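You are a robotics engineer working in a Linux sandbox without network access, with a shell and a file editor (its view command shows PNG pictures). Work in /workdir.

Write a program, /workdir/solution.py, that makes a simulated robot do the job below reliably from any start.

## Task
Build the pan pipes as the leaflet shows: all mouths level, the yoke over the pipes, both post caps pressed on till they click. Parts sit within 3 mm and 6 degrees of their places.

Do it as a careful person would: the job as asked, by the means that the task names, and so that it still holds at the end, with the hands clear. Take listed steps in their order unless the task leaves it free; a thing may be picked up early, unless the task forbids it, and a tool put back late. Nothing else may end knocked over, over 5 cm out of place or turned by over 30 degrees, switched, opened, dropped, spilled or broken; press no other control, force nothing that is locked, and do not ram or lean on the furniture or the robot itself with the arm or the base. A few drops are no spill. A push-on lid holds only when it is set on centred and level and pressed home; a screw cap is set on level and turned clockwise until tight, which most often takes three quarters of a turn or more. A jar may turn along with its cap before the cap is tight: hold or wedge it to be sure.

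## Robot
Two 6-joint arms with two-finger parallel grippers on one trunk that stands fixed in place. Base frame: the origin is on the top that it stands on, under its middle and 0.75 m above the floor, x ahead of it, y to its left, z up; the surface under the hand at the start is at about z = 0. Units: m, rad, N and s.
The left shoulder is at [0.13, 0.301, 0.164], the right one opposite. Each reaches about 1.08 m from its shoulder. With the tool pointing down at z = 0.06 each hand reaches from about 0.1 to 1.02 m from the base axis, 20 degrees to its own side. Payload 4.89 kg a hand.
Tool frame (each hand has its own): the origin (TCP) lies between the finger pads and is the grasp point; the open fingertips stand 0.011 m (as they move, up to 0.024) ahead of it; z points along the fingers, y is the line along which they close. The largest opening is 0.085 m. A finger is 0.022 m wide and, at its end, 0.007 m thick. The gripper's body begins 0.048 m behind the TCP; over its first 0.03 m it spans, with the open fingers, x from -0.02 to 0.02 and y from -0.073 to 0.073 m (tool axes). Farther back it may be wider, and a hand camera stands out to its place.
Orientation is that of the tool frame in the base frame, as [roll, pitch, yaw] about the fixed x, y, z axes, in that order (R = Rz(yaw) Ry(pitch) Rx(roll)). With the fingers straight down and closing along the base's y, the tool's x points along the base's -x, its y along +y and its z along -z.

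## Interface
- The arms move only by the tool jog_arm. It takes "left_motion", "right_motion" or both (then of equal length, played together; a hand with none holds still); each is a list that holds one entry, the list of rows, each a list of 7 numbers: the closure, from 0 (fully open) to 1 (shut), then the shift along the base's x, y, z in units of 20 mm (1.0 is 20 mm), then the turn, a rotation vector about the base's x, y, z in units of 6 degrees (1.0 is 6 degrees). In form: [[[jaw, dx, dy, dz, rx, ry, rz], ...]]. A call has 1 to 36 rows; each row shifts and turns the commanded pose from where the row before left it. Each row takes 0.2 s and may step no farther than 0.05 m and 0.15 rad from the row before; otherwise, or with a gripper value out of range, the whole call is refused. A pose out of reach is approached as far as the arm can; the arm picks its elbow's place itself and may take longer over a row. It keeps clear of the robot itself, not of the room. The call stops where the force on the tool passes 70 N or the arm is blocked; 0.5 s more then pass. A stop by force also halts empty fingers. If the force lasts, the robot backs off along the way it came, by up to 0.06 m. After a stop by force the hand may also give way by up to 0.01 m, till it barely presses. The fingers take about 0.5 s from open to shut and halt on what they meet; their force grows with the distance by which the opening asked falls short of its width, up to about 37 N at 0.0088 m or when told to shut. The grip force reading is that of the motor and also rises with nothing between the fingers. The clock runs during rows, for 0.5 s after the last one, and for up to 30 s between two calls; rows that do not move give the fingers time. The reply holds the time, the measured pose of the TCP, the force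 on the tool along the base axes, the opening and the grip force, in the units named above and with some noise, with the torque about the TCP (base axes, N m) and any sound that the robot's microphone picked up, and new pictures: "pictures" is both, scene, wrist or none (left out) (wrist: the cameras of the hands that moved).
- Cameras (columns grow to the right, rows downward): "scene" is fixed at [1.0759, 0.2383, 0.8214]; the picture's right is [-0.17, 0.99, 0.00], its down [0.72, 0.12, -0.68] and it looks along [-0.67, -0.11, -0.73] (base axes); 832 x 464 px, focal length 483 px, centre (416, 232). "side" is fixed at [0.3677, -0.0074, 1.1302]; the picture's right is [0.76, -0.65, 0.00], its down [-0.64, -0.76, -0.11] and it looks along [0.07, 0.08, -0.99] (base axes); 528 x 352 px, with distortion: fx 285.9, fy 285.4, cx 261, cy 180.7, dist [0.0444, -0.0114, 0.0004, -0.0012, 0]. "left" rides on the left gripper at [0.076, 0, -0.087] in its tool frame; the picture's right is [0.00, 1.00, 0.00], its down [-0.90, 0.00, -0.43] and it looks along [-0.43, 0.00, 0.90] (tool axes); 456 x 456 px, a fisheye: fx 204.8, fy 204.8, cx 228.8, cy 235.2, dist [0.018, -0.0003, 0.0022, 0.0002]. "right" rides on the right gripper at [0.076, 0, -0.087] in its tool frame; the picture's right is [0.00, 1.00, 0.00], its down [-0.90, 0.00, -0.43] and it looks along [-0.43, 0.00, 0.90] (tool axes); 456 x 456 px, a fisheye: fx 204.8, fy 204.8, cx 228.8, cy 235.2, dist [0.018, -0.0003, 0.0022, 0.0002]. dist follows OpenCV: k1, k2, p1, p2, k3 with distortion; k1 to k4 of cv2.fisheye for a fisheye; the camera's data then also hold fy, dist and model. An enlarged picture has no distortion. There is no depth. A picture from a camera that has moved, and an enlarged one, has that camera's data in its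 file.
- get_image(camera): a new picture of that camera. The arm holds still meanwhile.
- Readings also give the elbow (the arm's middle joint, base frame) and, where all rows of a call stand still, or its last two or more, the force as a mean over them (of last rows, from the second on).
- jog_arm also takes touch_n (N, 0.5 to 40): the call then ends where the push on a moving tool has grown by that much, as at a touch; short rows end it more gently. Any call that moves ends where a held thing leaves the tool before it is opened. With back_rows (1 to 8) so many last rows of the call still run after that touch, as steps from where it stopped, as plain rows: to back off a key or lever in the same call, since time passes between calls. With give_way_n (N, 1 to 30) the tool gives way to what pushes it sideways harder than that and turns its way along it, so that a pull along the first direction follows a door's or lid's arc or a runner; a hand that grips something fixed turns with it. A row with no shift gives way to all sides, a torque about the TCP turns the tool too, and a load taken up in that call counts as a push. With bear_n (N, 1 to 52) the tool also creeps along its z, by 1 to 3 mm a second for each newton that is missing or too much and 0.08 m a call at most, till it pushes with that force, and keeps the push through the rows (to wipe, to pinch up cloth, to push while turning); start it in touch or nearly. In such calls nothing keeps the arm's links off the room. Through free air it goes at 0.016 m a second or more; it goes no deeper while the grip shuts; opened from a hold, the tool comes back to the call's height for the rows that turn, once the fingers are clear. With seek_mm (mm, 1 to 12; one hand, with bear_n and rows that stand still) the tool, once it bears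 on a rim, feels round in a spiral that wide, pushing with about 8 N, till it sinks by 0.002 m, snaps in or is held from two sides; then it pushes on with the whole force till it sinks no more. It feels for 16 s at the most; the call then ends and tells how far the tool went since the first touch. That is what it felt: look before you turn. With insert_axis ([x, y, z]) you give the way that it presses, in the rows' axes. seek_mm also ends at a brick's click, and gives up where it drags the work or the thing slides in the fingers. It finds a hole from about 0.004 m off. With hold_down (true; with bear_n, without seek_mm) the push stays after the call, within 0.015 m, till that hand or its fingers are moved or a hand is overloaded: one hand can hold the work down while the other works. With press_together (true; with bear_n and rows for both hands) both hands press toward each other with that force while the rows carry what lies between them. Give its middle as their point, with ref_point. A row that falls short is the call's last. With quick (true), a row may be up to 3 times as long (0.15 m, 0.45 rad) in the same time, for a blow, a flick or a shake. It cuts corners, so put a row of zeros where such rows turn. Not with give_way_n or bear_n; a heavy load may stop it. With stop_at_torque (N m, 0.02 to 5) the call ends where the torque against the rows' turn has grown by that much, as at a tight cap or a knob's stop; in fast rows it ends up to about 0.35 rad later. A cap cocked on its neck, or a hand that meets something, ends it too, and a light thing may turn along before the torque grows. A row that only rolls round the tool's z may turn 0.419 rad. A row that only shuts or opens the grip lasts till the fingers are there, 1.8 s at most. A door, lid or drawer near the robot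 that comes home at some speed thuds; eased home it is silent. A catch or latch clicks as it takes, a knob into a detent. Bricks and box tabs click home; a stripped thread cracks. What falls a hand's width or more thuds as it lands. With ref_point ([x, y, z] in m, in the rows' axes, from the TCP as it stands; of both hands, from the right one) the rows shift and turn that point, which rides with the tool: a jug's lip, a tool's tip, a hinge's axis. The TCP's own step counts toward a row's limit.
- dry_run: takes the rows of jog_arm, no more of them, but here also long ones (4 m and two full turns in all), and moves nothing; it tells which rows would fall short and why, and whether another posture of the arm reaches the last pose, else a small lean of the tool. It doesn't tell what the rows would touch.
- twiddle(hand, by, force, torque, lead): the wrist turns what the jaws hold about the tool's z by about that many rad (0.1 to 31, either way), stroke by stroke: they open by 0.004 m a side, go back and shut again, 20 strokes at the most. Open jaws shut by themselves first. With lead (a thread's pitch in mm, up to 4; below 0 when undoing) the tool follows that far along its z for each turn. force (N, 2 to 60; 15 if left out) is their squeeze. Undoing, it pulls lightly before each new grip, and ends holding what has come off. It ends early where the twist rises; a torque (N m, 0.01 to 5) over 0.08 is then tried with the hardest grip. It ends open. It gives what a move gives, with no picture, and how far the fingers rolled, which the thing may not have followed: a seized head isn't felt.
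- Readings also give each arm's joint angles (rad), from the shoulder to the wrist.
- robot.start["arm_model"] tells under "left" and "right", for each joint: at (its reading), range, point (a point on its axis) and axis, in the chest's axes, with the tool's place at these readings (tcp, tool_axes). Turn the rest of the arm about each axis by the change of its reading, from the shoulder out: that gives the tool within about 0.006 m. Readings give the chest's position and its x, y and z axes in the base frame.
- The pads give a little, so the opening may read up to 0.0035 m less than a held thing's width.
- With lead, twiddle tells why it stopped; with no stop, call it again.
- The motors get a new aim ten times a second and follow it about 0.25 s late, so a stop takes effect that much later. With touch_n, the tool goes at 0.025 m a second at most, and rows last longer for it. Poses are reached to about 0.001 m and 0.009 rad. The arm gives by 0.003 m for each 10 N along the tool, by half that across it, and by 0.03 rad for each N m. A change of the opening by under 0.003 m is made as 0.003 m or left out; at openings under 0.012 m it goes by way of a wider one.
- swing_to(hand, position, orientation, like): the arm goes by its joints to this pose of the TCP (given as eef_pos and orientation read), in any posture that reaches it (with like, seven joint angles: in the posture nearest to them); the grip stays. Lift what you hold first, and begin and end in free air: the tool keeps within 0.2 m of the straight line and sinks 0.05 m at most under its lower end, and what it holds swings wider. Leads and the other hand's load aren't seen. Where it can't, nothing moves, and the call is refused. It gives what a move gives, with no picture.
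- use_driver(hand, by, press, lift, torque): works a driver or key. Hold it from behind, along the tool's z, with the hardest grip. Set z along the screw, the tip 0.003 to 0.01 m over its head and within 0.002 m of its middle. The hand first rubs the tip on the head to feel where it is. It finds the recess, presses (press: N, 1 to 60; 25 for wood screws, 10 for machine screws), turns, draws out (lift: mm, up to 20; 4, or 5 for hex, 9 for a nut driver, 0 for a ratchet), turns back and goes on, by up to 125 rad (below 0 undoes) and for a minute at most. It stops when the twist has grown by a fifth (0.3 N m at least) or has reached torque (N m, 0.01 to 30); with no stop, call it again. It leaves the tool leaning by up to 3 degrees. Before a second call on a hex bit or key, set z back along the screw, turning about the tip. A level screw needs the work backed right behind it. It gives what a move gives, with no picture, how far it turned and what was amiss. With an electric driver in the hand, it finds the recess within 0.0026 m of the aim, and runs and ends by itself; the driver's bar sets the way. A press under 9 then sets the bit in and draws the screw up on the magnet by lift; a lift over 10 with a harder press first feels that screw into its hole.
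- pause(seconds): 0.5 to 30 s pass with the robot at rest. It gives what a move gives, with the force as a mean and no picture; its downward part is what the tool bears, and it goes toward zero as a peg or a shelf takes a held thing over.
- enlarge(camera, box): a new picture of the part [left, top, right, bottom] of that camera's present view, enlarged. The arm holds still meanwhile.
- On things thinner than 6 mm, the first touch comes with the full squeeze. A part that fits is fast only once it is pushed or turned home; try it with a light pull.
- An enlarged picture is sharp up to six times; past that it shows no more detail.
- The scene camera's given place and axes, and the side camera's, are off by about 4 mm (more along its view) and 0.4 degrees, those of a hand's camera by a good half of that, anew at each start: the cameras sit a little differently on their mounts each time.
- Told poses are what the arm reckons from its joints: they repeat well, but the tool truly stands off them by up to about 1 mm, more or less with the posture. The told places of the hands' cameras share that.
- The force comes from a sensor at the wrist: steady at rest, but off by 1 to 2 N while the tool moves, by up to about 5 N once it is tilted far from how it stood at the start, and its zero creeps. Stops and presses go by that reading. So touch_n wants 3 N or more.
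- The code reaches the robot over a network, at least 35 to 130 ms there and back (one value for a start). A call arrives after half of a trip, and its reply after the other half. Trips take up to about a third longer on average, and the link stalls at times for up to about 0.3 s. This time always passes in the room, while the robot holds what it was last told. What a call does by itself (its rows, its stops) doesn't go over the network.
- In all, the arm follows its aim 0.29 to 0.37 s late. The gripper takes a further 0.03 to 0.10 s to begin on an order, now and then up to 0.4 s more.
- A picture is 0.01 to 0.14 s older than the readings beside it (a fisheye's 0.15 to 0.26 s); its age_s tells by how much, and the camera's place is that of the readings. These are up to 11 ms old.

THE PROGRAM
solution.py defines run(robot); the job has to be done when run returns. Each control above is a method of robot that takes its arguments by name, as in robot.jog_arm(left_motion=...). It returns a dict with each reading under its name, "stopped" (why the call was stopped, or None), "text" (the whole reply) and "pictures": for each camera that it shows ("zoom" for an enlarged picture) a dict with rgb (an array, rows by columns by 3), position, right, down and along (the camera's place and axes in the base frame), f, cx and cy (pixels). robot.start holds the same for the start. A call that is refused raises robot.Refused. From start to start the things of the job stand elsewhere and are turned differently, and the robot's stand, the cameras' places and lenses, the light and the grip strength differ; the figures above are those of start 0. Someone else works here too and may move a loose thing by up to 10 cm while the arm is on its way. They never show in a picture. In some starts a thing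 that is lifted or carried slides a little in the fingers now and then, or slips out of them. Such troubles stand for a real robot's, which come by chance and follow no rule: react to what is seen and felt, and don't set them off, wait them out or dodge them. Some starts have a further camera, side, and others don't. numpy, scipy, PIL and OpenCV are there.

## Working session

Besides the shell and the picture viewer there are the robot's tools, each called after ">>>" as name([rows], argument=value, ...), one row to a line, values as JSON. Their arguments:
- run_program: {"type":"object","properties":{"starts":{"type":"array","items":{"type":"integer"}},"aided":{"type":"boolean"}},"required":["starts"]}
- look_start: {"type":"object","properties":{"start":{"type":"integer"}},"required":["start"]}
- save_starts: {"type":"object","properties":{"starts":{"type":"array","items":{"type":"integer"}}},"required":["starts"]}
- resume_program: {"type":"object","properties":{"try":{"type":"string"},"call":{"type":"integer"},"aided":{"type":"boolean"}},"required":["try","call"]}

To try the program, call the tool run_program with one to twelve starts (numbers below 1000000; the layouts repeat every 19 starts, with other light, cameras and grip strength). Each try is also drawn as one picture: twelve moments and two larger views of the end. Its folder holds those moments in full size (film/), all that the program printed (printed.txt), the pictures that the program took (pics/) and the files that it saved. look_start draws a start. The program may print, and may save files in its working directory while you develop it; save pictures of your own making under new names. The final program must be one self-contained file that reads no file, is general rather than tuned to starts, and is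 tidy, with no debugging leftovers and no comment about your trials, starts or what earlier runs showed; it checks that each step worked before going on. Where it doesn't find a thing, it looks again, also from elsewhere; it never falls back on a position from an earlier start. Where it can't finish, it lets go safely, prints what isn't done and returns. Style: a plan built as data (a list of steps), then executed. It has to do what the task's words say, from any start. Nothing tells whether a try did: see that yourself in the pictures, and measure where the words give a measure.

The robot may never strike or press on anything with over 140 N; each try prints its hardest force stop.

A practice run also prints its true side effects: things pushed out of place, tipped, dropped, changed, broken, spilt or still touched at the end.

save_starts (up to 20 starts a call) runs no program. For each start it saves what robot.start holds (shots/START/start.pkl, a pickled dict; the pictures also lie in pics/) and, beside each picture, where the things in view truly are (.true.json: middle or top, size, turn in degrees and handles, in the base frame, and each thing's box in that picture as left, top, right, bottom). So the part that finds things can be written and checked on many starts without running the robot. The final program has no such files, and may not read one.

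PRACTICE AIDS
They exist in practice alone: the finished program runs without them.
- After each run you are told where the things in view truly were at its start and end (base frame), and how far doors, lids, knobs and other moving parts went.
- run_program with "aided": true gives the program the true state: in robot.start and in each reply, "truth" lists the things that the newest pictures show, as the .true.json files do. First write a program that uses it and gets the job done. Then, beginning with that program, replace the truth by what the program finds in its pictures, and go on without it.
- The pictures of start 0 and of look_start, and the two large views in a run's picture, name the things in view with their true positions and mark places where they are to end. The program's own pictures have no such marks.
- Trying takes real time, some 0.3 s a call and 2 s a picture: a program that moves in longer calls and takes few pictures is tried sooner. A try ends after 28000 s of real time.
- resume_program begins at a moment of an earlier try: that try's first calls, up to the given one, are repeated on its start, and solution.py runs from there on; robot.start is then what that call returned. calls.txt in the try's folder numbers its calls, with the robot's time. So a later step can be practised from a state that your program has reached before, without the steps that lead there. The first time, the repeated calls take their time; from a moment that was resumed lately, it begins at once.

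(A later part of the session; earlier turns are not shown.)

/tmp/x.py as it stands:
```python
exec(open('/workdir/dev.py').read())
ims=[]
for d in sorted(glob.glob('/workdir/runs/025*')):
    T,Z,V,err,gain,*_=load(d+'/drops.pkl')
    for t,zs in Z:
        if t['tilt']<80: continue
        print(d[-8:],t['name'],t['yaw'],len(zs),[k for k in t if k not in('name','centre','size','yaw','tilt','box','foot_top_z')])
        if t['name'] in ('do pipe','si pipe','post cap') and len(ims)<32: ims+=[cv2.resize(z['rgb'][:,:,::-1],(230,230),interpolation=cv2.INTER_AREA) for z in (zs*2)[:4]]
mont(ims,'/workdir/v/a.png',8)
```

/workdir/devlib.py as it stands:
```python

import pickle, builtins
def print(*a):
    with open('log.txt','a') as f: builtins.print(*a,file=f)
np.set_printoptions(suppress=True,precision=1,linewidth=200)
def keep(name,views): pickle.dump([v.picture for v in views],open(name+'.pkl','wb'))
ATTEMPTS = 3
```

View /workdir/v/a.png

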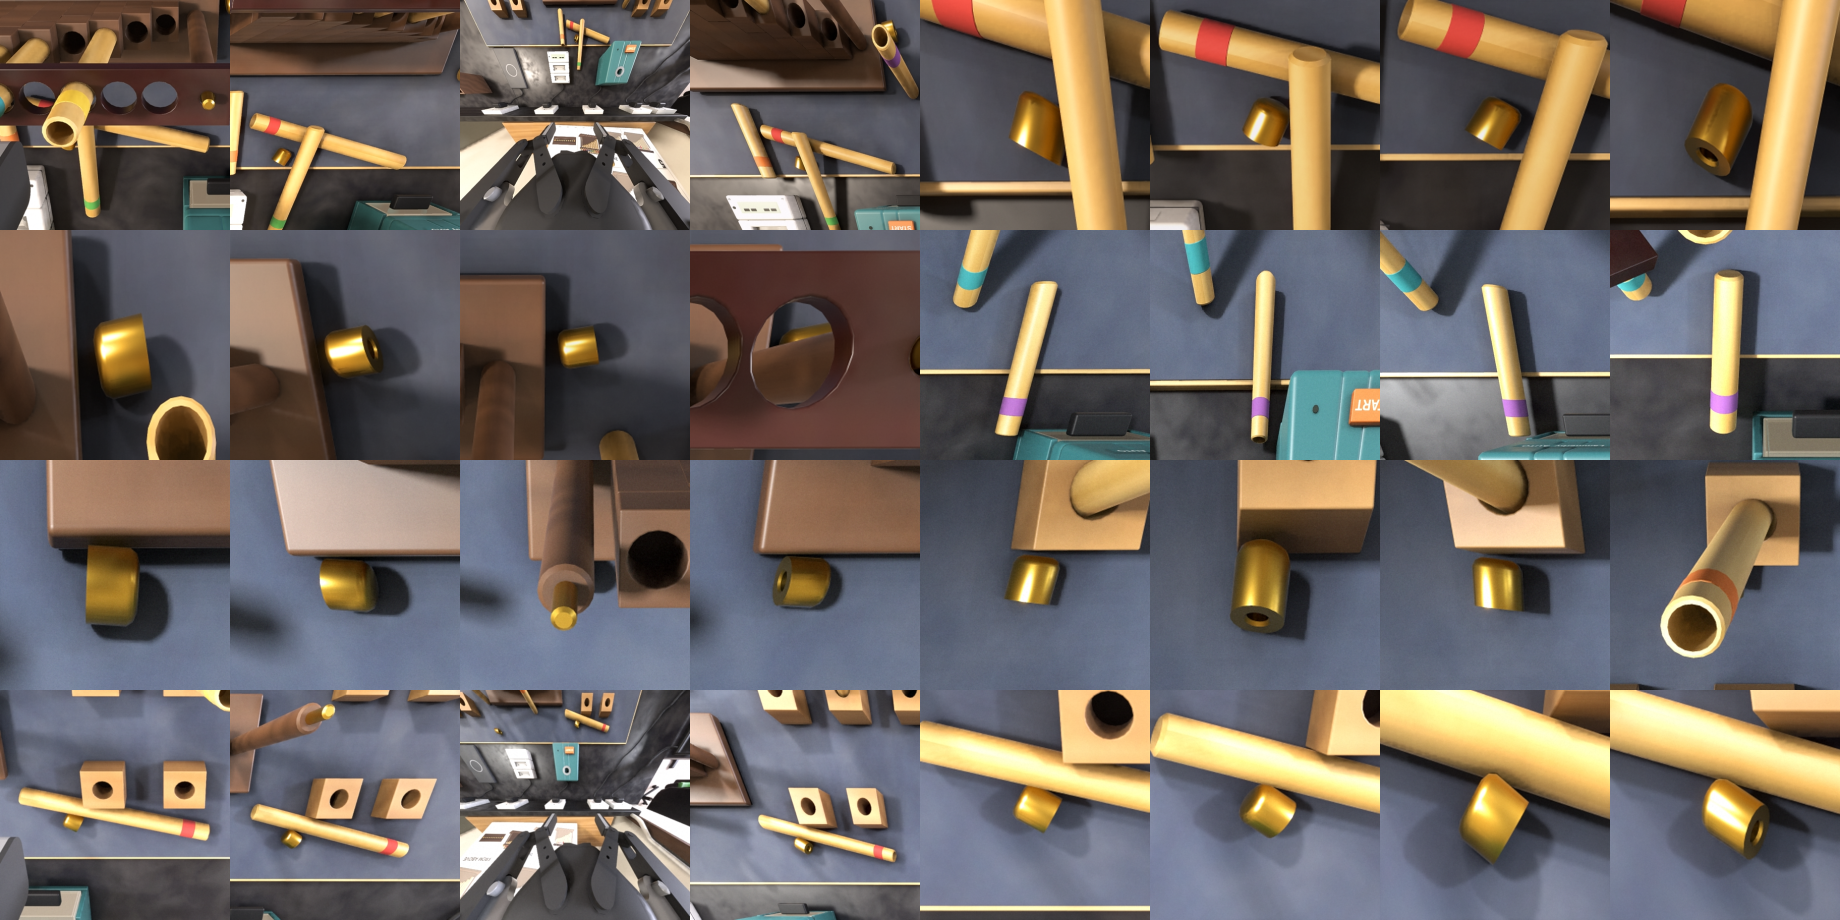

